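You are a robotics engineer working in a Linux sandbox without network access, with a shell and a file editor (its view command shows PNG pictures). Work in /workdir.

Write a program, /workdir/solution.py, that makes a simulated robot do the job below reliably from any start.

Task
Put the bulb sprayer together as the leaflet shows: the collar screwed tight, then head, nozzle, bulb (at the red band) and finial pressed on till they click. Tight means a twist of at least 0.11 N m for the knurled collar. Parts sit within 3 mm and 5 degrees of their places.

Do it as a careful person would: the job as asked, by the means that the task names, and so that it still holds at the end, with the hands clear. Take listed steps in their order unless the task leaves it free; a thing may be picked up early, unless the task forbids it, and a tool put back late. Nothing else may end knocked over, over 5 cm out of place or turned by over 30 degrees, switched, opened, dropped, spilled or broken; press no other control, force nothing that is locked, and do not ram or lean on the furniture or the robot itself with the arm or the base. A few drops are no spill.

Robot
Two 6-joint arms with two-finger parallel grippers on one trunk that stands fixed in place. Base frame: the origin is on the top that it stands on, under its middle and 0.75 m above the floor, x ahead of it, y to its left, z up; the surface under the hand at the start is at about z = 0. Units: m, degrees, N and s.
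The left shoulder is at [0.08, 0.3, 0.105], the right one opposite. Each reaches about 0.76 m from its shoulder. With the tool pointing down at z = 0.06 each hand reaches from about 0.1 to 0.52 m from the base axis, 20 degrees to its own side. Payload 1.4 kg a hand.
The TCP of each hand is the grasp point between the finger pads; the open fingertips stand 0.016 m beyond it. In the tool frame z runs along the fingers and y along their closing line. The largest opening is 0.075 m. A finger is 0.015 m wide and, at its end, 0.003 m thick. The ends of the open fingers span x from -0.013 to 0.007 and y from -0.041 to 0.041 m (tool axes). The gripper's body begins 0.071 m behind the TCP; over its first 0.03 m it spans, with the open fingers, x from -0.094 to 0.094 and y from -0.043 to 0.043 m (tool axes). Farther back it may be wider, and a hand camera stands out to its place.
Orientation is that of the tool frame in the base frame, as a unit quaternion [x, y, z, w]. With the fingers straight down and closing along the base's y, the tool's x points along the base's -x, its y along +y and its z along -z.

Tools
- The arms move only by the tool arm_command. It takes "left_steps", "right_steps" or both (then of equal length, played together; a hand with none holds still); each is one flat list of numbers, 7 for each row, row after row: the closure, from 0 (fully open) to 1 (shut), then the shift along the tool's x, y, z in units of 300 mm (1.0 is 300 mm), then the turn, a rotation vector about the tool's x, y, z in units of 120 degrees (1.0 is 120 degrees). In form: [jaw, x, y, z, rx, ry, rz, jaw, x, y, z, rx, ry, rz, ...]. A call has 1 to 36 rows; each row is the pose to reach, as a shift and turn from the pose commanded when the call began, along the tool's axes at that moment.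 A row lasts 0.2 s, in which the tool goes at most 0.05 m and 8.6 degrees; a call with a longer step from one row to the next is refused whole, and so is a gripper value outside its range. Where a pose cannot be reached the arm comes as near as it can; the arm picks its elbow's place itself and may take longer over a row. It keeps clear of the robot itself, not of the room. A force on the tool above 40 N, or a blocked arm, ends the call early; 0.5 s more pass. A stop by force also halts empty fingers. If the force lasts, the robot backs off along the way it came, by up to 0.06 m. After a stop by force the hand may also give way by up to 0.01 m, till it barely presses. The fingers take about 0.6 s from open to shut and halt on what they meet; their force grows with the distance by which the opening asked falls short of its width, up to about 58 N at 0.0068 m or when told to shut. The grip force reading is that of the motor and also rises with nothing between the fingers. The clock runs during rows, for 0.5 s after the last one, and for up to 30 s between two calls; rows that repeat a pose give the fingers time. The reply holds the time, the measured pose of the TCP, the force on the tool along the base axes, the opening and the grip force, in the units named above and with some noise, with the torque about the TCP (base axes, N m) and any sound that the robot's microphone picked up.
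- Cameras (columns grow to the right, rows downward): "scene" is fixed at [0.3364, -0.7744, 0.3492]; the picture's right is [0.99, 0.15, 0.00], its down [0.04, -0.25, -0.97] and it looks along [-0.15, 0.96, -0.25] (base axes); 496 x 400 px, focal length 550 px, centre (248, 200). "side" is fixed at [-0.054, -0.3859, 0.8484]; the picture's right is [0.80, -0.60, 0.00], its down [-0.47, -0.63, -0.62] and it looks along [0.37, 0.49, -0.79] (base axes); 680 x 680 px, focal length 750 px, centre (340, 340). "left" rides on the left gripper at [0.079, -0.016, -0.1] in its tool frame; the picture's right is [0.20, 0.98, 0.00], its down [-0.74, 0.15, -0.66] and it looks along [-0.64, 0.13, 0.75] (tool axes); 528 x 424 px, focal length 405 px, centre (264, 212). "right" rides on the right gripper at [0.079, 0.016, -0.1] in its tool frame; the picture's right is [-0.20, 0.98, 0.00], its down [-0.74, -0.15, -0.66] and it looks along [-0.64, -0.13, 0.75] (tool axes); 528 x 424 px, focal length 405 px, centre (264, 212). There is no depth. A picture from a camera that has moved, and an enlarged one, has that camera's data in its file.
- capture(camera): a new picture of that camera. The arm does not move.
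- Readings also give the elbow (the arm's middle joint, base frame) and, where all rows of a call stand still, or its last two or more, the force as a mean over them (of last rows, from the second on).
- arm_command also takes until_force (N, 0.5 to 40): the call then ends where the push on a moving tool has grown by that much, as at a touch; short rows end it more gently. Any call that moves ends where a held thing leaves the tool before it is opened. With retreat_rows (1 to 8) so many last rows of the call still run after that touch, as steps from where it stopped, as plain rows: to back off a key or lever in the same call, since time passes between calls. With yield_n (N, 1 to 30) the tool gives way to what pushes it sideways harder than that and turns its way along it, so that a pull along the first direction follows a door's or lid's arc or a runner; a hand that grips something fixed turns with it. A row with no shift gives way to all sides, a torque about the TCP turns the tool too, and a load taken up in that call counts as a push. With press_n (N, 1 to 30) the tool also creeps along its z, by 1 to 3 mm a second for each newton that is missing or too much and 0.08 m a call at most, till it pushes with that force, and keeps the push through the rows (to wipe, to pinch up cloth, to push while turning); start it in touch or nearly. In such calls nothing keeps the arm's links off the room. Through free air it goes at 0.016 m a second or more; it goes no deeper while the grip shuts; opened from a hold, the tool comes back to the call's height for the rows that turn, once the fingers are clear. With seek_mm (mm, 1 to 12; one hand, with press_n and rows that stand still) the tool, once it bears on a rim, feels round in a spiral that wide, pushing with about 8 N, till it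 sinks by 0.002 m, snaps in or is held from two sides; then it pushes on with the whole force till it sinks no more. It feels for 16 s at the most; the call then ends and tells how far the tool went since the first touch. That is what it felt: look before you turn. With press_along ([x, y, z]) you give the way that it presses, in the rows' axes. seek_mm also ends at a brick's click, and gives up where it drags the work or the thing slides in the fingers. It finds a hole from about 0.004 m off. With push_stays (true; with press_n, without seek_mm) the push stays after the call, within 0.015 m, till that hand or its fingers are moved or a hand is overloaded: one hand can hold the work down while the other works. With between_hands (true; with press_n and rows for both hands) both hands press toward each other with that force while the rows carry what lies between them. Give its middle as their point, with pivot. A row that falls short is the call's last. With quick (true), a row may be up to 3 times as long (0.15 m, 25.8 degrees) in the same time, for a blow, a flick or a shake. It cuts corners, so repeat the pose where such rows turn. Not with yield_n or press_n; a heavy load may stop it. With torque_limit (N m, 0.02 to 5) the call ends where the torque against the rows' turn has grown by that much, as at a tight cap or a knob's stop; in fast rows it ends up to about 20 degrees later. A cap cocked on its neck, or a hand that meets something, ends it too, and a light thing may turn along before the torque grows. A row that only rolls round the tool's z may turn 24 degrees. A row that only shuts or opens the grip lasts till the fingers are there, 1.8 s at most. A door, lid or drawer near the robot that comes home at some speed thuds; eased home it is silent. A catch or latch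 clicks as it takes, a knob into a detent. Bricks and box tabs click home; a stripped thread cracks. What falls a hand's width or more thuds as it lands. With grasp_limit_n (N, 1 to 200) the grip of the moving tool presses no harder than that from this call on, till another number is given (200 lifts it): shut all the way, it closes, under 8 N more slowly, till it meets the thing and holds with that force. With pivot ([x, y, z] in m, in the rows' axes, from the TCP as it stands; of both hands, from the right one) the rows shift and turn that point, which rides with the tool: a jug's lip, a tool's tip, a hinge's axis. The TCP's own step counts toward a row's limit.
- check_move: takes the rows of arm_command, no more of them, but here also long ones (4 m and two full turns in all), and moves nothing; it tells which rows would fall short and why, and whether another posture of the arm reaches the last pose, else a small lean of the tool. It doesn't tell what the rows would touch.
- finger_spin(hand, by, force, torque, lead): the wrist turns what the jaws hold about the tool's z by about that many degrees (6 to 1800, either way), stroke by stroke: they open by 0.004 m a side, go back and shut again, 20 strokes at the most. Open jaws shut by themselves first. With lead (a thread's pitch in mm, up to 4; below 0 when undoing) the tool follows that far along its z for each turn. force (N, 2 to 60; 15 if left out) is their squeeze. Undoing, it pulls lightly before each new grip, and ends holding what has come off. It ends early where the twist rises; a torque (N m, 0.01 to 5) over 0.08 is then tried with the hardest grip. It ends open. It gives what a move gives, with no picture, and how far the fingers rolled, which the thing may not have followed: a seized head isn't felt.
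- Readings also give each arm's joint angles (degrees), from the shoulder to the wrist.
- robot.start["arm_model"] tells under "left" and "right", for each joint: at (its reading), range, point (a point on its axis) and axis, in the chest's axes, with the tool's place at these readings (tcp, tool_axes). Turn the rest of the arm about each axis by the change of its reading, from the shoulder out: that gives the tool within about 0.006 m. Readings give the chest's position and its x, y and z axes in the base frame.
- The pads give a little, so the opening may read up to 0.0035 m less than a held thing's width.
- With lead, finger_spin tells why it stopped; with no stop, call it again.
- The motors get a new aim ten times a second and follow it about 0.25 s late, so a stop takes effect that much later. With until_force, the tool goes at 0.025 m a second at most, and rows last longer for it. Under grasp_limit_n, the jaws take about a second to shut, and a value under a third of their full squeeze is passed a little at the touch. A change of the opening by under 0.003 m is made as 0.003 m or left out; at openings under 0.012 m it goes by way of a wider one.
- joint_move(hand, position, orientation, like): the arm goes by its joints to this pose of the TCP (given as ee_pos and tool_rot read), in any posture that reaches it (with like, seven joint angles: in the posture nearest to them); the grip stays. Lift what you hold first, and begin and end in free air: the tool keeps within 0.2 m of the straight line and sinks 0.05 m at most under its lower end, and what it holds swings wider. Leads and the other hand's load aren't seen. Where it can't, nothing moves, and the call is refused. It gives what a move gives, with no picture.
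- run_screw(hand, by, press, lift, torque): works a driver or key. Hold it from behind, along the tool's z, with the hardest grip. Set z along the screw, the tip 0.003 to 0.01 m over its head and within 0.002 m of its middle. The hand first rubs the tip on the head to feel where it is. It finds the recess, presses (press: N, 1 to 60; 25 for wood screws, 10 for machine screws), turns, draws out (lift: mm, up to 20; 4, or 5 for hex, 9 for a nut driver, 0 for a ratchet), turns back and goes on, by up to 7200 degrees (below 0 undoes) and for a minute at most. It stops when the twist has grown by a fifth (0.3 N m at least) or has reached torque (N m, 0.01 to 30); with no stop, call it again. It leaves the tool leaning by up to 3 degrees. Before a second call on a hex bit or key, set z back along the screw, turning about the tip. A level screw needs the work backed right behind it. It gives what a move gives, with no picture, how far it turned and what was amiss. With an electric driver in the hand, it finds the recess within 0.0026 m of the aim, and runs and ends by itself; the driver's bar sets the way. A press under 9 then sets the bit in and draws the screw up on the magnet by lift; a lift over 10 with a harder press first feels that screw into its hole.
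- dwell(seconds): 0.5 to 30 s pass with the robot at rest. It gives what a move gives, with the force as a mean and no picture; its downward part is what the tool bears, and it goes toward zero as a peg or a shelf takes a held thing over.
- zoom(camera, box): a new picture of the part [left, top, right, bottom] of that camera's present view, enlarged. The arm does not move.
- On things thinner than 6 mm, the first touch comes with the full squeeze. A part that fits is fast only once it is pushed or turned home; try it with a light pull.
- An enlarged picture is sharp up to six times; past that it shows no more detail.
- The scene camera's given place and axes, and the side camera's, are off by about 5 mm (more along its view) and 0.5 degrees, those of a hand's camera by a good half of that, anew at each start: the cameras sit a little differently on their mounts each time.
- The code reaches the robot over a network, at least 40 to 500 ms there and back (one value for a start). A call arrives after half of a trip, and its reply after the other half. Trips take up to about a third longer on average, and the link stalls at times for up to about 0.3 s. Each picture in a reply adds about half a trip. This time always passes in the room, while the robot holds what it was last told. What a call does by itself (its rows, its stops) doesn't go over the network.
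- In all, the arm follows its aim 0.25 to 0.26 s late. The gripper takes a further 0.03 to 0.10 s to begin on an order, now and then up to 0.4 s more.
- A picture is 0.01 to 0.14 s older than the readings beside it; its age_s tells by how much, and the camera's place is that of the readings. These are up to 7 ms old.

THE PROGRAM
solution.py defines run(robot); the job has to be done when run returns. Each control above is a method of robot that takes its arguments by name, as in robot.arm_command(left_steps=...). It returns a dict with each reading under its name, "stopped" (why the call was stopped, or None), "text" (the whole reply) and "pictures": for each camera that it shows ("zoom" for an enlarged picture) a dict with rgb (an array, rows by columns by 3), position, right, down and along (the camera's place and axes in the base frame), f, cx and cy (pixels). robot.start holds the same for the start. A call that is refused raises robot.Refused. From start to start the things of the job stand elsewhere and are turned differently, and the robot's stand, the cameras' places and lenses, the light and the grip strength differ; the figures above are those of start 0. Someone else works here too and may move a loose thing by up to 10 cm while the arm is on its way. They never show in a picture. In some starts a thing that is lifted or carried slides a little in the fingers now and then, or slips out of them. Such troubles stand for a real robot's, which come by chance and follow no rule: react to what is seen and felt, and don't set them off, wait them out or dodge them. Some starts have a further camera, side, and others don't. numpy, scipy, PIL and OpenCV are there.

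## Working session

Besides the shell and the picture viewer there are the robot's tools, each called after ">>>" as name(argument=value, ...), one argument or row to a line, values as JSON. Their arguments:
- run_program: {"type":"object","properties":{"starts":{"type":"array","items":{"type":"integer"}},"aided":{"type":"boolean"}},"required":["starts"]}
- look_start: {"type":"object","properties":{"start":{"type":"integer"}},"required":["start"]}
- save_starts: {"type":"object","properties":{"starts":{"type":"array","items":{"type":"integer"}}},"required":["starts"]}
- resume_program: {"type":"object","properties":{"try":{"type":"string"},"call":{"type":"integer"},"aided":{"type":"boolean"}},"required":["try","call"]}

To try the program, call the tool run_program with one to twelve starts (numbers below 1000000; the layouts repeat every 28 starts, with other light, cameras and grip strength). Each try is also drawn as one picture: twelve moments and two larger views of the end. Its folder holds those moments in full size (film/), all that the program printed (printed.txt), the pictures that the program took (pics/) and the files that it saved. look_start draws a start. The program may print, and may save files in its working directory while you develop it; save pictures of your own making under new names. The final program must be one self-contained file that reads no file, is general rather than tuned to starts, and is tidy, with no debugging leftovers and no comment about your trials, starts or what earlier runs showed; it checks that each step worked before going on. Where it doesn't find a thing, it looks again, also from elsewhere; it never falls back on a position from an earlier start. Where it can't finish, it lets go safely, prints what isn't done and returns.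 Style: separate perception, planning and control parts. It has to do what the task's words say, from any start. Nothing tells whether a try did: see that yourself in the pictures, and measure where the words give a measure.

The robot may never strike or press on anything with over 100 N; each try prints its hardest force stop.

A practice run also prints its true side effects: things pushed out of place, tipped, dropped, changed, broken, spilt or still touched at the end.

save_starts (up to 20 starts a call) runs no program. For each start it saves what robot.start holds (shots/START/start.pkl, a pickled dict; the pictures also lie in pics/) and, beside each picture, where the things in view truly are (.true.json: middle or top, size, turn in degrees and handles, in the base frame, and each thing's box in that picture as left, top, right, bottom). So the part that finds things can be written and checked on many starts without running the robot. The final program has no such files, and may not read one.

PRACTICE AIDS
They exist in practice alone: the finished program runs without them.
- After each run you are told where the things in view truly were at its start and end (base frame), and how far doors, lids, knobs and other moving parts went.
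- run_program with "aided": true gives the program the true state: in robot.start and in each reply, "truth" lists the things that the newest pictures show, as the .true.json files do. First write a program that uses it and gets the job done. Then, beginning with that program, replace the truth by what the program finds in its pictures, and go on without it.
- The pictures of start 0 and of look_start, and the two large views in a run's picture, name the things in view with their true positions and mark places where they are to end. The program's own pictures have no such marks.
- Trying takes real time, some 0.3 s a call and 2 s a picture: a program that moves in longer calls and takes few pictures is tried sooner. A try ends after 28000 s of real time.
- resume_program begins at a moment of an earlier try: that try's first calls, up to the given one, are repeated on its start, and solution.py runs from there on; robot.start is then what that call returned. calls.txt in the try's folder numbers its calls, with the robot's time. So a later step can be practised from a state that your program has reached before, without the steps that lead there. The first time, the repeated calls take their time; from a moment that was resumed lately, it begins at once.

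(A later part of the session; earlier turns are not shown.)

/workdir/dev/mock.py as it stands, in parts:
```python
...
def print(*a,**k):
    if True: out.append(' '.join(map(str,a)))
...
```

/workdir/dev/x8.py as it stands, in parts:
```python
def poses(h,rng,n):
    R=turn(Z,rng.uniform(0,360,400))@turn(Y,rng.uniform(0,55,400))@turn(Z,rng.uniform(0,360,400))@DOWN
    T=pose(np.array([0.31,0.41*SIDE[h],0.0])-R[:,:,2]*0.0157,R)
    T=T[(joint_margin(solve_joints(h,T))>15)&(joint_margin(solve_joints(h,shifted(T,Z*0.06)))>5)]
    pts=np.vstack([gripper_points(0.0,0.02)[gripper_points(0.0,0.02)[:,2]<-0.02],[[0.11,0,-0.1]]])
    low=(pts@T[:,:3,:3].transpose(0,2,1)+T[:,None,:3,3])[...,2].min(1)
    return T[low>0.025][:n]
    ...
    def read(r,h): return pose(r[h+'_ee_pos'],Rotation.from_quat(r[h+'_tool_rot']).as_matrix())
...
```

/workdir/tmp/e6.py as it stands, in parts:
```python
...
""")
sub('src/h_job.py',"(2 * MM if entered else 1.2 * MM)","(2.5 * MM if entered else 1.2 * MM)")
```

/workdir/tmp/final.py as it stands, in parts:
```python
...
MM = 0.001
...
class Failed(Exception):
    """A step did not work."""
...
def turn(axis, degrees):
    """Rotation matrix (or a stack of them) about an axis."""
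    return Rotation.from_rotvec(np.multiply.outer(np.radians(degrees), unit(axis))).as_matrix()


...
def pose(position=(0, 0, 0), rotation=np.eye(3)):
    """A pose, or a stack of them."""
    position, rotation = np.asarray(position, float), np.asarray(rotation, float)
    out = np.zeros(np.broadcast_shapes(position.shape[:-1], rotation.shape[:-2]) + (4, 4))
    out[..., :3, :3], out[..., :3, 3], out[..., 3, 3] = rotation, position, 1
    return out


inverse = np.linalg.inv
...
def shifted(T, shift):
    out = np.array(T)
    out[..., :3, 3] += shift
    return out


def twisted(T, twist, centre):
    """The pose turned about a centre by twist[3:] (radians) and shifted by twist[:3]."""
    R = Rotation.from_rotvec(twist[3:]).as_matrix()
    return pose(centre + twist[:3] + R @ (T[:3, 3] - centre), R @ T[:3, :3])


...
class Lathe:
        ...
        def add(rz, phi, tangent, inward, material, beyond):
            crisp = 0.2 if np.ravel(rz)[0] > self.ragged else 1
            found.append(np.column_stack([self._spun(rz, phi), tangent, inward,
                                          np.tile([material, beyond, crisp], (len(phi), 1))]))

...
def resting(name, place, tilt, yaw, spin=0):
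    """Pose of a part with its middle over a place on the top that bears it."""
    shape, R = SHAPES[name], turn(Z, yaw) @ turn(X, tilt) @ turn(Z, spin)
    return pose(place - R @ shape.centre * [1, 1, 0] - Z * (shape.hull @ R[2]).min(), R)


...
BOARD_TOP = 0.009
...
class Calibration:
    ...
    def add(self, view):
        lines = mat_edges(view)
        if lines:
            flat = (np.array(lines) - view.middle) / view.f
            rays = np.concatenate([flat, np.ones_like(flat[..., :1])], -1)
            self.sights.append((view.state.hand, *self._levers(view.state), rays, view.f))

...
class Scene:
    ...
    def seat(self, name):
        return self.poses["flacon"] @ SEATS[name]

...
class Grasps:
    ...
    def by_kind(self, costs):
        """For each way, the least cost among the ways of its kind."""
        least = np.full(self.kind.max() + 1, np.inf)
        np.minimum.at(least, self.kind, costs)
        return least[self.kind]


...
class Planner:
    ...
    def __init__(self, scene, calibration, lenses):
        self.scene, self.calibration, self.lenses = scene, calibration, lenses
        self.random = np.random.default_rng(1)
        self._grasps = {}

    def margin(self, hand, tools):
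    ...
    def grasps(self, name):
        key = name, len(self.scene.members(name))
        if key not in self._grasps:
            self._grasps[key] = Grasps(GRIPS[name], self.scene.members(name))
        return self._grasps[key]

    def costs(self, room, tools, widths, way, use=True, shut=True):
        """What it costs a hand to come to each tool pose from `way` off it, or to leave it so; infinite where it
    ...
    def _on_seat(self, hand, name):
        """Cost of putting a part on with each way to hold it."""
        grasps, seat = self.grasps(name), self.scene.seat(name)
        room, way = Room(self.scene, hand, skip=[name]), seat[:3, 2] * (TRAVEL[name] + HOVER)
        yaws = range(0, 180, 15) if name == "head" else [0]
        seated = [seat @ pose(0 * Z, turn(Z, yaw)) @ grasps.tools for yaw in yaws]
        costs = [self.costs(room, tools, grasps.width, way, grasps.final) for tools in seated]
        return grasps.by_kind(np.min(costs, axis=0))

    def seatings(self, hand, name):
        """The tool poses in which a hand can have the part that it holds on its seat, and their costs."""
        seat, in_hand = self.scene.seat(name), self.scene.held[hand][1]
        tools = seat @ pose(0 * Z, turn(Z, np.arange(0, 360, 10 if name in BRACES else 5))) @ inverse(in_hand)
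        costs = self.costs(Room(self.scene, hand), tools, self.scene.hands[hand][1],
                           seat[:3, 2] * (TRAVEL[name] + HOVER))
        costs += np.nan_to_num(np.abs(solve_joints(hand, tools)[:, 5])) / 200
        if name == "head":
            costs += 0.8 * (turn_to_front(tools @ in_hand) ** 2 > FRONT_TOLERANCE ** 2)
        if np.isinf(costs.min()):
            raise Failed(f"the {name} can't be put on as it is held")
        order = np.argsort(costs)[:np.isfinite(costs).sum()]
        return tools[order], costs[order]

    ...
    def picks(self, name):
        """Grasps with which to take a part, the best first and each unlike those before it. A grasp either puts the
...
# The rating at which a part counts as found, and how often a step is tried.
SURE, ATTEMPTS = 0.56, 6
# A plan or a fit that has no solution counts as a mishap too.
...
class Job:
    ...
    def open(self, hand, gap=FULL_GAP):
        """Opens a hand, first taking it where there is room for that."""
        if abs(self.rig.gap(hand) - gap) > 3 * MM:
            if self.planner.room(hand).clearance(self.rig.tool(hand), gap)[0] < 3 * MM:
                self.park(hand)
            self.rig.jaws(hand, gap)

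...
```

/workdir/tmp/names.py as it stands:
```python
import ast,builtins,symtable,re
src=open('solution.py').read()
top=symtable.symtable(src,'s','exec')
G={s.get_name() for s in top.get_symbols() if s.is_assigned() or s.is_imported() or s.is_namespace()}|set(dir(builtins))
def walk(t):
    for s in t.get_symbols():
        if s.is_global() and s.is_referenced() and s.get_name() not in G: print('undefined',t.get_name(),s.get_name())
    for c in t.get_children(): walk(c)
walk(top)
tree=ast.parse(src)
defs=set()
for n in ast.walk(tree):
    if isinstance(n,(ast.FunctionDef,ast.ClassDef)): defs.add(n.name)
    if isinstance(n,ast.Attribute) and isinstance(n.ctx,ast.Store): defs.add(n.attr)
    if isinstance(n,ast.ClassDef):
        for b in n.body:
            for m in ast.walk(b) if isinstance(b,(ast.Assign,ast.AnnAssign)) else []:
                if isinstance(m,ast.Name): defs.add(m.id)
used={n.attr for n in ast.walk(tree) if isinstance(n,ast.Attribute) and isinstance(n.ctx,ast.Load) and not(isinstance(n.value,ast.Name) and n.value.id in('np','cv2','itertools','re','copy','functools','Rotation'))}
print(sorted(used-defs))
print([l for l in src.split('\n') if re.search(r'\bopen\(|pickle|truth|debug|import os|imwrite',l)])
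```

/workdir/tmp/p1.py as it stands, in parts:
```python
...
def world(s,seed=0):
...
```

```bash
cd /workdir && sed -n '1,/^class Planner/p' src/f_plan.py | head -230; cd runs/044_start211/pics && python3 -c "
import cv2,numpy as np
N=['456_zoom','458_zoom','459_zoom','476_zoom','484_left','486_left','497_zoom','500_right','502_right','506_right','514_zoom','532_zoom']
I=[cv2.resize(cv2.imread(n+'.png'),(400,320)) for n in N]
for i,n in zip(I,N): cv2.putText(i,n,(3,20),0,0.6,(0,255,255),2)
cv2.imwrite('/workdir/tmp/a.png',np.vstack([np.hstack(I[k:k+4]) for k in (0,4,8)]))"
```

```text
# ======================================================================================
# Planning
# ======================================================================================

class Scene:
    """Where things are believed to be. The flacon carries the parts that are on it."""

    def __init__(self):
        self.board = None
        self.poses = {}
        self.fitted = []
        self.held = {}
        self.hands = {}

    def members(self, name):
        return [(SHAPES[name], np.eye(4))] + [(SHAPES[part], SEATS[part]) for part in self.fitted if name == "flacon"]

    def solids(self, skip=()):
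        return [(shape, T @ place) for name, T in self.poses.items() if name not in skip for shape, place in self.members(name)]

    def load(self, hand):
        """The solids that a hand carries, in its tool frame."""
        name, T = self.held.get(hand, (None, None))
        return [(shape, T @ place) for shape, place in self.members(name)] if name else []

    def holder(self, name):
        return next((hand for hand, (held, _) in self.held.items() if held == name), None)

    def seat(self, name):
        return self.poses["flacon"] @ SEATS[name]

    def short_of_seat(self, name):
        return apply(inverse(self.seat(name)), self.poses[name][:3, 3])

    def slant(self, name):
        return angle_between(self.poses[name][:3, 2], self.seat(name)[:3, 2])

    def skewed(self, name, degrees):
        """A part's pose after a turn on the table about the place where it is gripped."""
        T = self.poses[name]
        return twisted(T, np.r_[0, 0, 0, Z * np.radians(degrees)], apply(T, Z * GRIPS[name][0].height))

    def aimed(self, hand, name, short):
        """The tool pose that has a held part in line with its seat and `short` of it."""
        T, seat = self.poses[name], self.seat(name)
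        in_line = pose(apply(seat, Z * short), turn_between(T[:3, 2], seat[:3, 2]) @ T[:3, :3])
        return in_line @ inverse(self.held[hand][1])

    def stand_flacon(self, front=None):
        F = self.poses["flacon"]
        self.poses["flacon"] = pose([*F[:2, 3], BOARD_TOP], axes(Z, F[:3, 0] if front is None else front))

    def mount(self, name):
        """Counts a part to the sprayer. The head gives it its front."""
        T = self.poses.pop(name)
        self.fitted.append(name)
        self.stand_flacon(T[:3, 0] if name == "head" else None)

    def put(self, hand, tool, gap):
        self.hands[hand] = tool, gap
        if hand in self.held:
            name, in_hand = self.held[hand]
            self.poses[name] = tool @ in_hand

    def mating(self, hand, name):
        """A held part and the flacon as bodies to fit, about the place where they meet."""
        mouth = apply(self.seat(name), Z * (0 if name == "tube" else TRAVEL[name]))
        in_jaws = information([2.5 * MM, 0.6 * MM, 2.5 * MM], [0.8, 4, 0.8], self.hands[hand][0][:3, :3])
        F = self.poses["flacon"]
        F = F if self.holder("flacon") else pose(F[:3, 3], axes(Z, F[:3, 0]))
        on_mat = information([3 * MM, 3 * MM, 1.5 * MM], [0.5, 0.5, 3])
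        return [Body(self.members(name), self.poses[name], in_jaws, 4 * MM, mouth, 0.09 if name == "tube" else 0.045),
                Body(self.members("flacon"), F, on_mat, 5 * MM, mouth, 0.026)]

    def block(self, eye, hand, tool):
        """Tells a hand's camera what of the robot may stand in its way."""
        eye.grippers = [(tool, self.hands[hand][1]), self.hands[OTHER[hand]]]
        eye.balls = np.vstack([covering_balls(hand, tool)[ARM_BALLS[hand][0] < 4], covering_balls(OTHER[hand], self.hands[OTHER[hand]][0]), MAST])
        return eye


def covering_balls(hand, tool):
    return balls(ball_centres(hand, chain(hand, np.nan_to_num(solve_joints(hand, tool)))), ARM_BALLS[hand][2])


class Room:
    """What one arm has to keep clear of. `other` is the other hand's pose and gap, if it counts."""

    NEAR, LEEWAY = 0.035, 7 * MM
    EASEL_FOOT, EASEL_LEAN = 0.012, 26.0
    # Till the board has been seen, room is left for a board and an easel in front of the robot.
    UNSEEN_BOARD = pose([0.25, 0, BOARD_TOP])

    def __init__(self, scene, hand, other=None, skip=(), floor=0.0):
        self.hand, self.floor = hand, floor
        self.board = self.UNSEEN_BOARD if scene.board is None else scene.board
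        carried = [scene.held[hand][0]] if hand in scene.held else []
        groups = [balls(apply(T, shape.skin[:, :3])) for shape, T in scene.solids([*skip, *carried])]
        groups += [balls(apply(self.board, points)) for points in FIXTURES] + [MAST]
        if other is not None:
            groups += [covering_balls(OTHER[hand], other[0]) + np.outer(ARM_MARGINS, [0, 0, 0, 1]),
                       balls(apply(other[0], gripper_points(round(other[1], 3), 6 * MM)), 1 * MM)]
        self.groups = [(self._bound(group), group) for group in groups]

    @staticmethod
    def _bound(group):
        middle = group[:, :3].mean(0)
        return balls([middle], (norm(group[:, :3] - middle) + group[:, 3]).max())

    def ground(self, points):
        """Distance of points from the table, the board and the leaflet's easel behind it."""
        local = (points - self.board[:3, 3]) @ self.board[:3, :3]
        lean = np.radians(self.EASEL_LEAN)
        easel = (BOARD_HALF[0] + self.EASEL_FOOT - local[..., 0]) * np.cos(lean) + points[..., 2] * np.sin(lean)
        return np.minimum(np.minimum(points[..., 2] - self.floor, easel), box_distance(local, [*-BOARD_HALF, -1], [*BOARD_HALF, 0]))

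    def clearance(self, tools, gap, load=()):
        """For each tool pose, how near the arm and its load come to anything."""
        tools = np.reshape(tools, (-1, 4, 4))
        links, _, radii = ARM_BALLS[self.hand]
        centres = ball_centres(self.hand, chain(self.hand, np.nan_to_num(solve_joints(self.hand, tools))))
        outline = np.vstack([gripper_points(round(gap, 3), 0.04)] + [apply(T, shape.hull) for shape, T in load])
        least = np.minimum(self.ground(outline @ tools[:, :3, :3].transpose(0, 2, 1) + tools[:, None, :3, 3]).min(1),
                           (self.ground(centres) + self.floor - radii)[:, links > 0].min(1))

        def from_hand(rows, points):
            local = (points - tools[rows, None, :3, 3]) @ tools[rows, :3, :3]
            return np.min([gripper_distance(local, gap)] + [shape.distance((local - T[:3, 3]) @ T[:3, :3]) for shape, T in load], axis=0)

        def from_arm(rows, things):
            apart = cdist(centres[rows].reshape(-1, 3), things[:, :3]).reshape(-1, len(radii), len(things))
            from_links = (apart - (radii + ARM_MARGINS)[:, None])[:, links > 0].min(1)
            return (np.minimum(from_links, from_hand(rows, things[:, :3])) - things[:, 3]).min(1)

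        every, own = np.arange(len(tools)), links < 3
        from_self = np.minimum(from_hand(every, centres[:, own]), norm(centres[:, own] - centres[:, -1:]) - radii[-1]) - radii[own]
        least = np.minimum(least, from_self.min(1) + self.LEEWAY)
        for bound, things in self.groups:
            rows = every[from_arm(every, bound) < np.minimum(least, self.NEAR)]
            if len(rows):
                least[rows] = np.minimum(least[rows], from_arm(rows, things))
        return np.minimum(least, self.NEAR)


@dataclass
class Grip:
    """A place to pinch a part: its height along the part's axis, the width there and the angles (about the
    axis) at which the jaws may close. `leans` are the least, best and most angles between the tool and the
    axis with which the part can be put on; above 0 the camera is on the side of the part's top."""
    height: float
    width: float
    leans: tuple = ()
    spins: tuple = tuple(range(0, 360, 15))


GRIPS = {"flacon": [Grip(72 * MM, 19.4 * MM), Grip(76 * MM, 27.4 * MM)],
         "ring": [Grip(6 * MM, 33 * MM, (-30, 0, 30))],
         "tube": [Grip(12 * MM, 9.2 * MM, (-40, 0, 40))],
         "collar": [Grip(9 * MM, 27.4 * MM, (0, 0, 0))],
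         "head": [Grip(CROSS_HEIGHT, 2 * CROSS_HALF, (-80, 55, 80), (90, 270)),
                  *[Grip(7 * MM, 18 * MM, (), (spin, spin + 180)) for spin in range(0, 180, 15)]],
         "nozzle": [Grip(22 * MM, 13 * MM, (-115, -90, -65)), Grip(24.5 * MM, 13 * MM, (-115, -90, -65))],
         "bulb": [Grip(21 * MM, 12.4 * MM, (65, 90, 115))],
         "finial": [Grip(13.2 * MM, 17 * MM, (-80, 55, 80))]}
# Where the other hand holds the sprayer against a sideways push: in line with it, on the head's far side.
BRACES = {"nozzle": (SEATS["bulb"], Grip(3.5 * MM, 15 * MM)), "bulb": (SEATS["nozzle"], Grip(17 * MM, 13 * MM))}
# How far beyond the TCP a part may be pinched.
PAD_DEPTHS = np.array([4, 8, 10, 11.5, 13.2]) * MM
# Room for each open jaw, and how far a hand waits before a grasp and a part before its seat.
JAW_ROOM, STANDOFF, HOVER = 6 * MM, 0.04, 8 * MM
# How far a part is pushed to free it, and the fingers' gap for that.
SHOVE, SHOVE_GAP = 0.07, 9 * MM
# The bearing of the head's red end at which both hands can work on it.
FRONT, FRONT_TOLERANCE = 195.0, 20.0
REGRASP_COST = 3.0


def turn_to_front(T):
    """The turn that brings a head's red end round to face the robot, where both hands can work on it."""
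    return (FRONT - np.degrees(np.arctan2(T[..., 1, 0], T[..., 0, 0])) + 180) % 360 - 180


class Grasps:
    """All the ways to hold a thing, as tool poses in its frame. Ways of one kind differ only by a turn about its
    axis."""

    def __init__(self, grips, members):
        skin = np.vstack([apply(T, shape.hull) for shape, T in members])
        rows = []
        for k, (grip, lean, depth) in enumerate(itertools.product(grips, np.arange(-175, 181, 5), PAD_DEPTHS)):
            R = turn(Z, grip.spins) @ turn(Y, lean) @ DOWN
            tools = pose(Z * grip.height - R[:, :, 2] * depth, R)
            tools = tools[gripper_distance((skin - tools[:, None, :3, 3]) @ R, grip.width + 1.5 * MM).min(1) > 0]
            final = bool(grip.leans) and grip.leans[0] <= lean <= grip.leans[2]
            off_best = min(abs(lean - grip.leans[1]), abs(lean + grip.leans[1]) + 15) if final else 0
            cost = off_best / 25 + (depth / PAD_DEPTHS[-1]) ** 2 + 0.3 * (grip is not grips[0])
            rows += [(tool, k, grip.width, cost, final) for tool in tools]
        self.tools, self.kind, self.width, self.cost, self.final = map(np.array, zip(*rows))

    def by_kind(self, costs):
        """For each way, the least cost among the ways of its kind."""
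        least = np.full(self.kind.max() + 1, np.inf)
        np.minimum.at(least, self.kind, costs)
        return least[self.kind]


@dataclass
class Pick:
    """A hand, its pose in the part's frame and the width between its jaws; where to lay the part, if it can't go on
    from that grasp; and by how much the jaws will turn the part on the table as they close."""
    hand: str
    grasp: np.ndarray
    width: float
    lay: np.ndarray = None
    from_above: bool = True
    skew: float = 0.0


class Planner:
```

View /workdir/tmp/a.png

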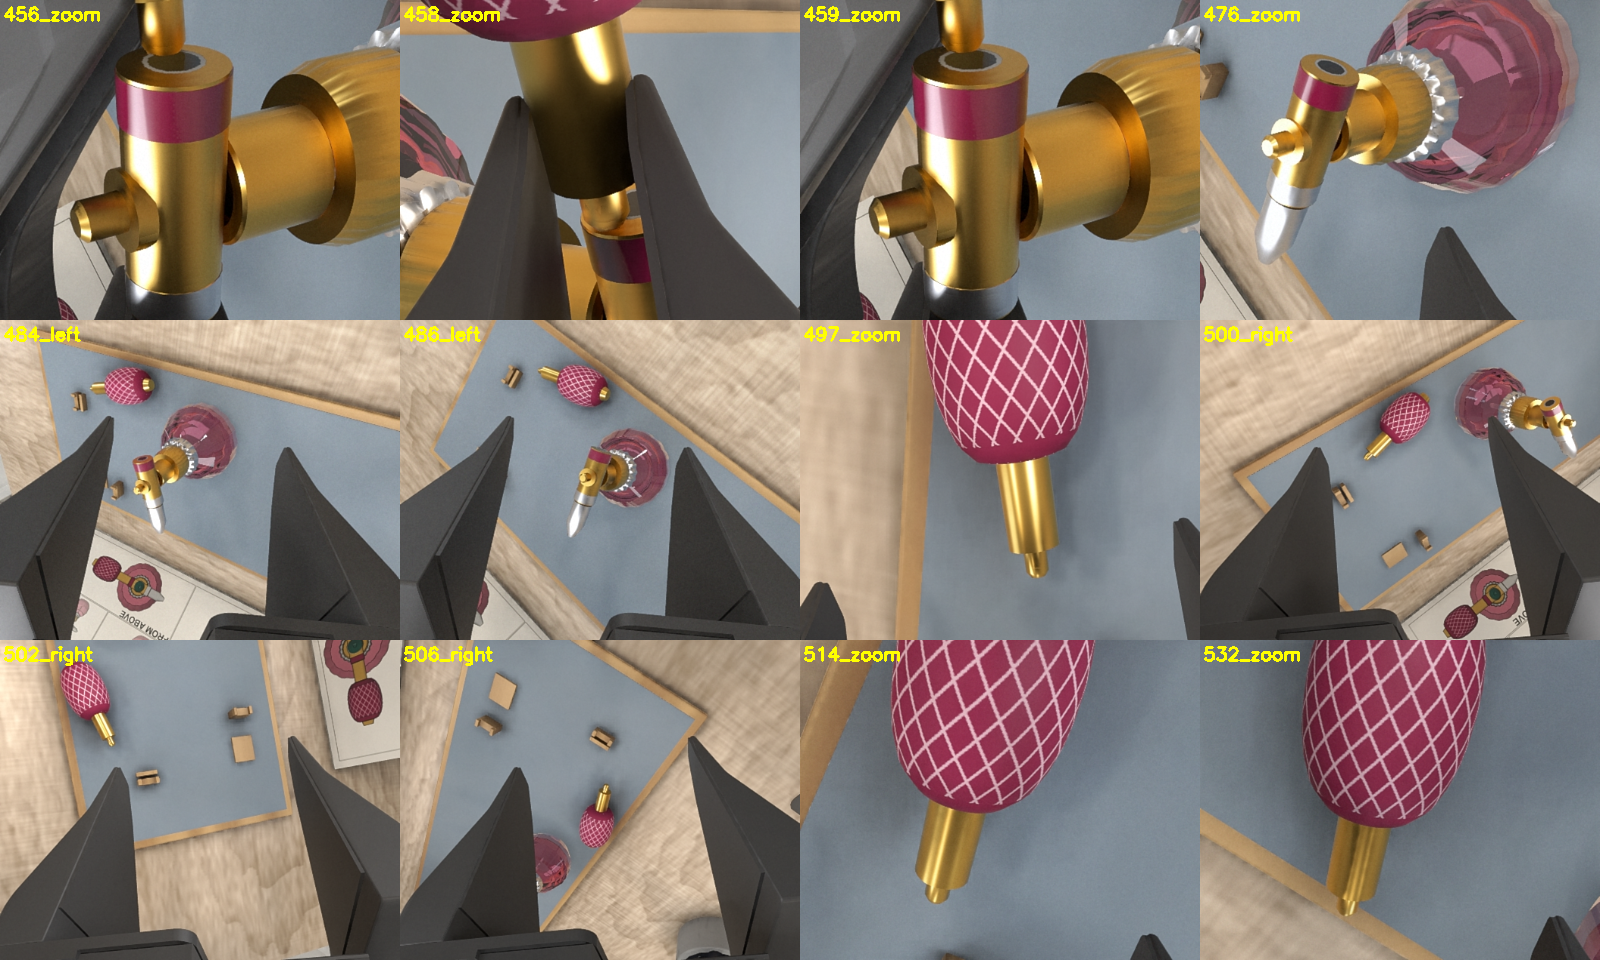

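```bash
cd /workdir && ls runs/044_start211; cat > tmp/b1.py <<'E'
import os,sys
os.environ['OPENBLAS_NUM_THREADS']='1'
exec(open('/workdir/tmp/p1.py').read().split("if __name__")[0])
sc,pl=world(15,0)
print(list(sc.poses))
F=pose([0.254,0.021,BOARD_TOP],turn(Z,200)); sc.poses['flacon']=F
for n in('ring','tube','collar','head','nozzle'): sc.poses.pop(n); sc.fitted.append(n)
rng=np.random.default_rng(0)
y,yaw=float(sys.argv[1]),float(sys.argv[2])
sc.poses['bulb']=resting('bulb',np.array([0.245,y,BOARD_TOP]),72,yaw)
t=time.time(); p=next(pl.picks('bulb'))
lean=np.degrees(np.arccos(-p.grasp[2,2])); 
print(y,yaw,p.hand,'lay',p.lay is not None,'lean',round(lean),'x.z',round(p.grasp[2,0],2),'pos',p.grasp[:3,3].round(4),round(time.time()-t,1))
out=[]
for k in range(12):
    ih=inverse(p.grasp)
    if k: ih=twisted(ih,np.r_[rng.normal(size=3)*[0.6,0,0.6]*MM,0,np.radians(rng.normal()*1.5),0],np.zeros(3))
    sc.held[p.hand]='bulb',ih; sc.hands[p.hand]=sc.hands[p.hand][0],0.0115
    try: T,c=pl.seatings(p.hand,'bulb'); out.append((len(c),round(float(c[0]),1)))
    except Failed: out.append(None)
print('   ',out)
E
sed -n 1,30p tmp/p1.py | cut -c1-220; for a in "-0.09 0" "-0.09 20" "-0.09 180" "0.12 12" "0.12 100" "0.12 190" "0.12 280" "-0.09 90"; do timeout 60 python3 tmp/b1.py $a 2>&1 | tail -2 & done; wait
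```

```text
calls.txt
film
film.png
pics
printed.txt
solution.py
exec(open('dev/off.py').read())
def truth(s):
    T={}
    for f in glob.glob(f'shots/{s}/pics/*.true.json'):
        for t in json.load(open(f))['things']: T[t['name'].split()[-1]]=t
    return T
LENS=pickle.load(open('shots/9/start.pkl','rb'))['pictures']
def world(s,seed=0):
    T=truth(s); sc=Scene(); rng=np.random.default_rng(s+100*seed); b=T['board']; sc.board=pose([*b['centre'][:2],BOARD_TOP],turn(Z,b['yaw']+90))
    B=sc.board
    sc.poses['tube']=B@pose(np.array([45,220,63])*MM); sc.poses['nozzle']=B@pose(np.array([-45,-228,14])*MM,axes(Y,Z)); sc.poses['bulb']=B@pose(np.array([65,-142.5,20])*MM,axes(-Y,Z))
    for n in ['flacon','ring','collar','head','finial']:
        if n not in T: continue
        R=turn(Z,rng.uniform(0,360))@turn(X,T[n]['tilt'] if n!='ring' else 0)
        P=pose(np.array(T[n]['centre'])-R@SHAPES[n].centre,R); g=Room(sc,'left').ground(apply(P,SHAPES[n].hull)).min()
        sc.poses[n]=shifted(P,-Z*g)
    for h in HANDS: sc.hands[h]=(Planner.parking(h),FULL_GAP)
    return sc,Planner(sc,Calibration(),LENS)
def desc(p,sc,n):
    if p is None: return None
    lean=np.degrees(np.arctan2(p.grasp[2,0],-p.grasp[2,2])); T=sc.poses[n]@p.grasp
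    return '%s lean %d tilt %d%s'%(p.hand[0],round(lean),angle_between(T[:3,2],-Z),'' if p.lay is None else ' LAY')
if __name__=='__main__':
  print(Planner.parking('left'))
  for s in range(0,28):
    sc,pl=world(s); out=[]; t0=time.time()
    spot=pl.free_spots('flacon',np.array([0.24,0.02]),1,0.02)[0]; F=sc.poses['flacon']
    p=pl.move('flacon',[(0,pose(spot,turn(Z,a)@F[:3,:3])) for a in (0,-45,45)]); out.append(desc(p,sc,'flacon')); sc.poses['flacon']=pose(spot,turn(Z,180))
    for n in SEATS:
        if n not in sc.poses: sc.fitted.append(n); continue
0.12 12.0 left lay False lean 95 x.z 1.0 pos [0.0034 0.0127 0.0198] 7.8
    [(8, 1.0), (8, 1.0), (8, 1.0), (8, 1.0), (9, 1.0), (8, 1.0), (8, 1.0), None, (9, 1.0), (8, 1.0), (8, 1.0), (8, 0.9)]
-0.09 180.0 right lay False lean 90 x.z 1.0 pos [-0.0034  0.0128  0.021 ] 7.5
    [(9, 0.7), (9, 0.7), (9, 0.7), (9, 0.7), (9, 0.7), (9, 0.7), (9, 0.8), (9, 0.8), (9, 0.7), (9, 0.7), (10, 0.7), (9, 0.7)]
0.12 100.0 left lay False lean 90 x.z 1.0 pos [0.    0.01  0.021] 8.1
    [(4, 1.0), (9, 1.0), (9, 1.0), (4, 1.0), (9, 1.0), (9, 1.0), (4, 1.0), None, (4, 1.0), (9, 1.0), (8, 1.0), (9, 1.0)]
-0.09 20.0 right lay False lean 70 x.z 0.94 pos [-0.0032  0.012   0.0255] 8.1
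    [(11, 0.7), (11, 0.7), (11, 0.6), (11, 0.7), (11, 0.6), (11, 0.7), (11, 0.7), (11, 0.7), (11, 0.7), (11, 0.7), (11, 0.7), (11, 0.6)]
0.12 280.0 left lay False lean 90 x.z 1.0 pos [0.    0.01  0.021] 8.4
    [(4, 1.0), (9, 1.0), (9, 1.0), (4, 1.0), (9, 1.0), (9, 1.0), (4, 1.0), None, (4, 1.0), (9, 1.0), (8, 1.0), (9, 1.0)]
-0.09 90.0 left lay False lean 90 x.z 1.0 pos [0.    0.01  0.021] 8.3
    [(4, 1.0), (9, 1.0), (9, 1.0), (4, 1.0), (9, 1.0), (9, 1.0), (4, 1.0), None, (4, 1.0), (9, 1.0), (8, 1.0), (9, 1.0)]
0.12 190.0 right lay True lean 105 x.z -0.97 pos [-0.0033  0.0123  0.0176] 11.8
    [None, None, None, None, None, None, None, None, None, None, None, None]
-0.09 0.0 left lay True lean 105 x.z -0.97 pos [-0.0033  0.0123  0.0176] 11.5
    [(8, 1.0), (8, 1.0), (8, 1.0), (8, 1.1), (8, 1.1), (8, 1.0), (8, 1.0), (8, 1.0), (8, 1.0), (8, 1.0), (8, 1.0), (8, 1.1)]
```

```bash
cd /workdir && sed -n '/def push/,/^    def screw/p' src/g_control.py; sed -n '/def _call/,/^    def [a-z]/p' src/g_control.py | head -40; sed -n '412,426p' runs/044_start211/calls.txt; for s in 200 201 202 203 204 205 206 207 208 209 210 211; do awk 'NR>1{d=$2-p; if(d>6 && $4=="arm_command") printf "%s:%.0f ",$1,d} {p=$2} END{print ""}' runs/044_start$s/calls.txt | cut -c1-200; done | tail -3
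```

```text
    def push(self, hand, way, point, most, brace=None):
        """Pushes ever harder along a line, up to a force or till a click is heard; a second hand may brace against it.
        The joints are soft, so each is commanded ahead by what it will yield, and what it still yields is mended.
        Returns the force that it came to."""
        ways = {hand: way, **({brace: -way} if brace else {})}
        first = {h: self.tool(h) for h in ways}
        commands = {h: self.states[h].q for h in ways}
        offs = dict.fromkeys(ways, np.zeros(6))
        force, idle, clicks = 0.0, self.force(hand) @ way, self.clicks
        for _ in range(18):
            more, goals = np.clip(most - force, 1.5, 3.5), {}
            for h, along in ways.items():
                q, lever = self.states[h].q, first[h][:3, 3] - point
                shift = offs[h][:3] - way * (offs[h][:3] @ way) * (h == hand)
                mend = np.linalg.solve(jacobian(h, q)[0], np.r_[shift + np.cross(offs[h][3:], lever), offs[h][3:]])
                goals[h] = commands[h] + yielding(h, q, along * more, -lever) - np.clip(0.6 * np.degrees(mend), -3, 3)
            stopped = self.send({h: np.linspace(commands[h], goals[h], 3)[[0, 1, 2, 2, 2]] for h in ways})
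            if self.reply["stopped"]:
                if self.clicks > clicks:
                    return force
                raise Failed(f"the push was cut short: {stopped}")
            commands, force = goals, 0.5 * idle - self.force(hand) @ way
            for h, along in ways.items():
                self.states[h].load = -efforts(h, self.states[h].q, along * max(force - 2, 0), point - first[h][:3, 3])
                offs[h] = twist_between(first[h], self.calibration.tool(self.states[h]), point)
            strayed = any(norm(np.cross(off[:3], way)) > 6 * MM or norm(off[:3]) > 0.015 or norm(off[3:]) > np.radians(6) for off in offs.values())
            if self.clicks > clicks or force > most - 1 or strayed or stopped:
                break
        self._unload(commands)
        return force

    def screw(self, hand, tools, force, torque):
412 740.4 s arm_command
413 741.9 s arm_command
414 743.5 s arm_command
415 745.1 s arm_command
416 746.6 s arm_command
417 748.2 s arm_command
418 749.7 s arm_command
419 751.3 s arm_command
420 752.5 s arm_command
421 753.6 s arm_command
422 755.2 s arm_command
423 763.4 s arm_command
424 764.7 s arm_command
425 765.0 s check_move
426 766.6 s arm_command
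11:8 34:8 50:7 150:6 155:8 157:7 161:7 164:7 169:8 171:6 191:15 219:13 242:9 255:9 258:7 282:10 286:6 294:8 322:19 328:7 349:8 354:11 359:6 366:8 
11:8 34:8 37:16 39:6 53:7 118:8 139:10 142:7 146:7 149:7 154:9 157:7 171:10 185:10 222:12 234:9 272:9 284:9 317:18 334:10 339:7 341:8 347:8 356:8 359:14 374:11 
11:8 34:8 37:14 89:6 134:8 155:11 158:7 162:9 165:7 170:9 172:6 194:16 199:6 210:6 215:8 220:6 233:10 262:7 269:8 272:10 284:9 314:10 331:10 423:8 440:8 442:9 455:7 457:8 462:6 472:9 493:7 
```

```bash
cd /workdir && cp -r src tmp/src_b044 && python3 - <<'E'
def sub(f,a,b):
    s=open(f).read(); assert s.count(a)==1,(a,s.count(a)); open(f,'w').write(s.replace(a,b))
f='src/f_plan.py'
sub(f,"        self._grasps = {}\n","        self._grasps, self._cramped = {}, set()\n")
sub(f,'''        """Cost of putting a part on with each way to hold it."""
''','''        """Cost of putting a part on with each way to hold it. Once a part has been held too near to its seat's end,
        the ways that leave the fingers no room to spare there cost more."""
''')
sub(f,'''        costs = [self.costs(room, tools, grasps.width, way, grasps.final) for tools in seated]
        return grasps.by_kind(np.min(costs, axis=0))
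''','''        costs = [self.costs(room, tools, grasps.width, way, grasps.final) for tools in seated]
        for tools, cost in zip(seated, costs):
            for spare in SPARES if name in self._cramped else ():
                deeper = shifted(tools, -seat[:3, 2] * spare)
                cost += 1.5 * np.isinf(self.costs(room, deeper, grasps.width, way, np.isfinite(cost)))
        return grasps.by_kind(np.min(costs, axis=0))
''')
sub(f,'''            raise Failed(f"the {name} can't be put on as it is held")''','''            self._cramped.add(name)
            raise Failed(f"the {name} can't be put on as it is held")''')
sub(f,"# How far a part is pushed to free it,","# Room to spare between the fingers and a seat, for a grasp that comes out a little off.\nSPARES = 1.5 * MM, 2.5 * MM\n# How far a part is pushed to free it,")
sub('src/h_job.py',"SURE, ATTEMPTS = 0.56, 6","SURE, ATTEMPTS = 0.56, 10")
E
sed -i 's/^t=time.time(); p=next/pl._cramped.add("bulb"); t=time.time(); p=next/; s/\[0.6,0,0.6\]/[0.9,0,0.9]/' tmp/b1.py
for a in "-0.09 0" "-0.09 20" "-0.09 180" "0.12 12" "0.12 100" "0.12 280" "-0.09 90"; do timeout 60 python3 tmp/b1.py $a 2>&1 | tail -2 & done; timeout 100 python3 dev/mock.py 1 | tail -3 & wait; python3 dev/wrap.py 34; diff tmp/final_044.py tmp/final.py
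```

```text
0.12 12.0 left lay False lean 90 x.z 1.0 pos [0.0034 0.0128 0.021 ] 13.2
    [(9, 1.0), (9, 1.0), (9, 0.9), (9, 1.0), (9, 0.9), (9, 0.9), (9, 1.0), (9, 1.0), (9, 1.0), (9, 1.0), (9, 0.9), (9, 0.9)]
0.12 280.0 left lay False lean 85 x.z 1.0 pos [0.     0.0115 0.022 ] 13.3
    [(8, 1.0), (8, 1.0), (8, 0.9), (8, 1.0), (8, 1.0), (8, 1.0), (8, 1.0), (8, 1.0), (8, 1.0), (8, 1.0), (8, 1.0), (8, 0.9)]
-0.09 180.0 right lay False lean 90 x.z 1.0 pos [-0.0034  0.0128  0.021 ] 13.4
    [(9, 0.7), (9, 0.7), (9, 0.7), (9, 0.7), (9, 0.7), (9, 0.7), (9, 0.8), (9, 0.8), (9, 0.8), (9, 0.7), (10, 0.7), (9, 0.7)]
-0.09 90.0 left lay False lean 90 x.z 1.0 pos [0.     0.0132 0.021 ] 13.5
    [(9, 1.0), (9, 0.9), (8, 0.9), (9, 1.0), (9, 0.9), (8, 0.9), (9, 1.0), (9, 1.0), (9, 1.0), (9, 1.0), (8, 0.9), (8, 0.9)]
0.12 100.0 left lay False lean 90 x.z 1.0 pos [0.     0.0132 0.021 ] 13.6
    [(9, 1.0), (9, 0.9), (8, 0.9), (9, 1.0), (9, 0.9), (8, 0.9), (9, 1.0), (9, 1.0), (9, 1.0), (9, 1.0), (8, 0.9), (8, 0.9)]
-0.09 20.0 right lay False lean 70 x.z 0.94 pos [-0.0032  0.012   0.0255] 13.6
    [(11, 0.7), (11, 0.7), (11, 0.6), (11, 0.7), (11, 0.6), (11, 0.7), (11, 0.7), (11, 0.7), (11, 0.7), (11, 0.7), (11, 0.6), (11, 0.6)]
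-0.09 0.0 left lay True lean 105 x.z -0.97 pos [-0.0033  0.0123  0.0176] 16.6
    [(8, 1.0), (8, 1.0), (8, 1.1), (8, 1.1), (8, 1.1), (8, 1.1), (8, 1.0), (8, 1.0), (8, 1.1), (8, 1.0), (8, 1.1), (8, 1.1)]
1 fla:l -5/4 LAY rin:l 0/0 tub:l -15/14 col:l 0/0 gcl32 gcl32 gcl32 gcl32 gcl32 hea:r 70/30 noz:r -90/0 fla:l -10/17 bul:r 90/0 fla:l 0/45 fin:l -80/19 The sprayer is together. | calls 160 rows 1141 56s
1290a1291,1292
> # Room to spare between the fingers and a seat, for a grasp that comes out a little off.
> SPARES = 1.5 * MM, 2.5 * MM
1345c1347
<         self._grasps = {}
---
>         self._grasps, self._cramped = {}, set()
1574c1576,1577
<         """Cost of putting a part on with each way to hold it."""
---
>         """Cost of putting a part on with each way to hold it. Once a part has been held too near to its seat's end,
>         the ways that leave the fingers no room to spare there cost more."""
1579a1583,1586
>         for tools, cost in zip(seated, costs):
>             for spare in SPARES if name in self._cramped else ():
>                 deeper = shifted(tools, -seat[:3, 2] * spare)
>                 cost += 1.5 * np.isinf(self.costs(room, deeper, grasps.width, way, np.isfinite(cost)))
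1591a1599
>             self._cramped.add(name)
1983c1991
< SURE, ATTEMPTS = 0.56, 6
---
> SURE, ATTEMPTS = 0.56, 10
```

```bash
cd /workdir && python3 -c "
import cv2,numpy as np
I=[]
for s in range(200,211):
    im=cv2.imread(f'runs/044_start{s}/film.png'); c=cv2.resize(im[600:1000,60:580],(400,308)); cv2.putText(c,str(s),(3,22),0,0.8,(0,255,0),2); I.append(c)
I.append(I[0]*0)
cv2.imwrite('tmp/a.png',np.vstack([np.hstack(I[k:k+4]) for k in (0,4,8)]))"; ls runs/044_start200/film
```

```text
00_0s.png
01_26s.png
02_52s.png
03_92s.png
04_119s.png
05_154s.png
06_207s.png
07_258s.png
08_330s.png
09_420s.png
10_527s.png
11_628s.png
```

View /workdir/tmp/a.png

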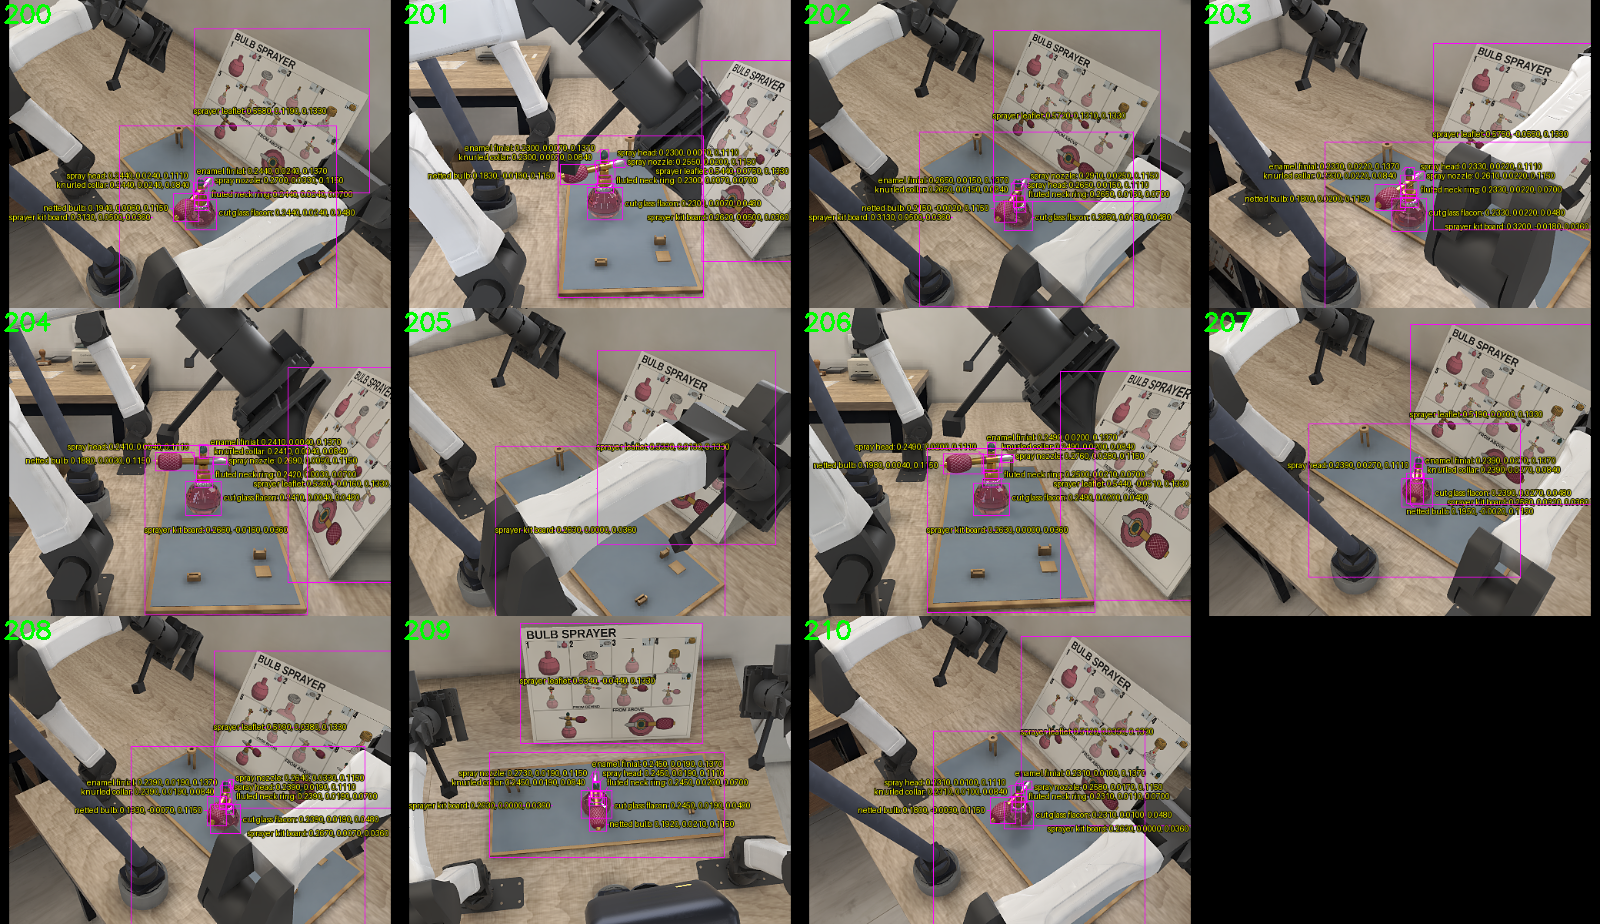

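```bash
cd /workdir && cp tmp/final.py solution.py && python3 -m py_compile solution.py && python3 tmp/names.py | head -1 | cut -c1-80; ls runs | grep -E "start(22[89]|23[0-9])$"
```

```text
['LinAlgError', 'Refused', 'T', 'all', 'any', 'append', 'argmax', 'argmin', 'as_
```

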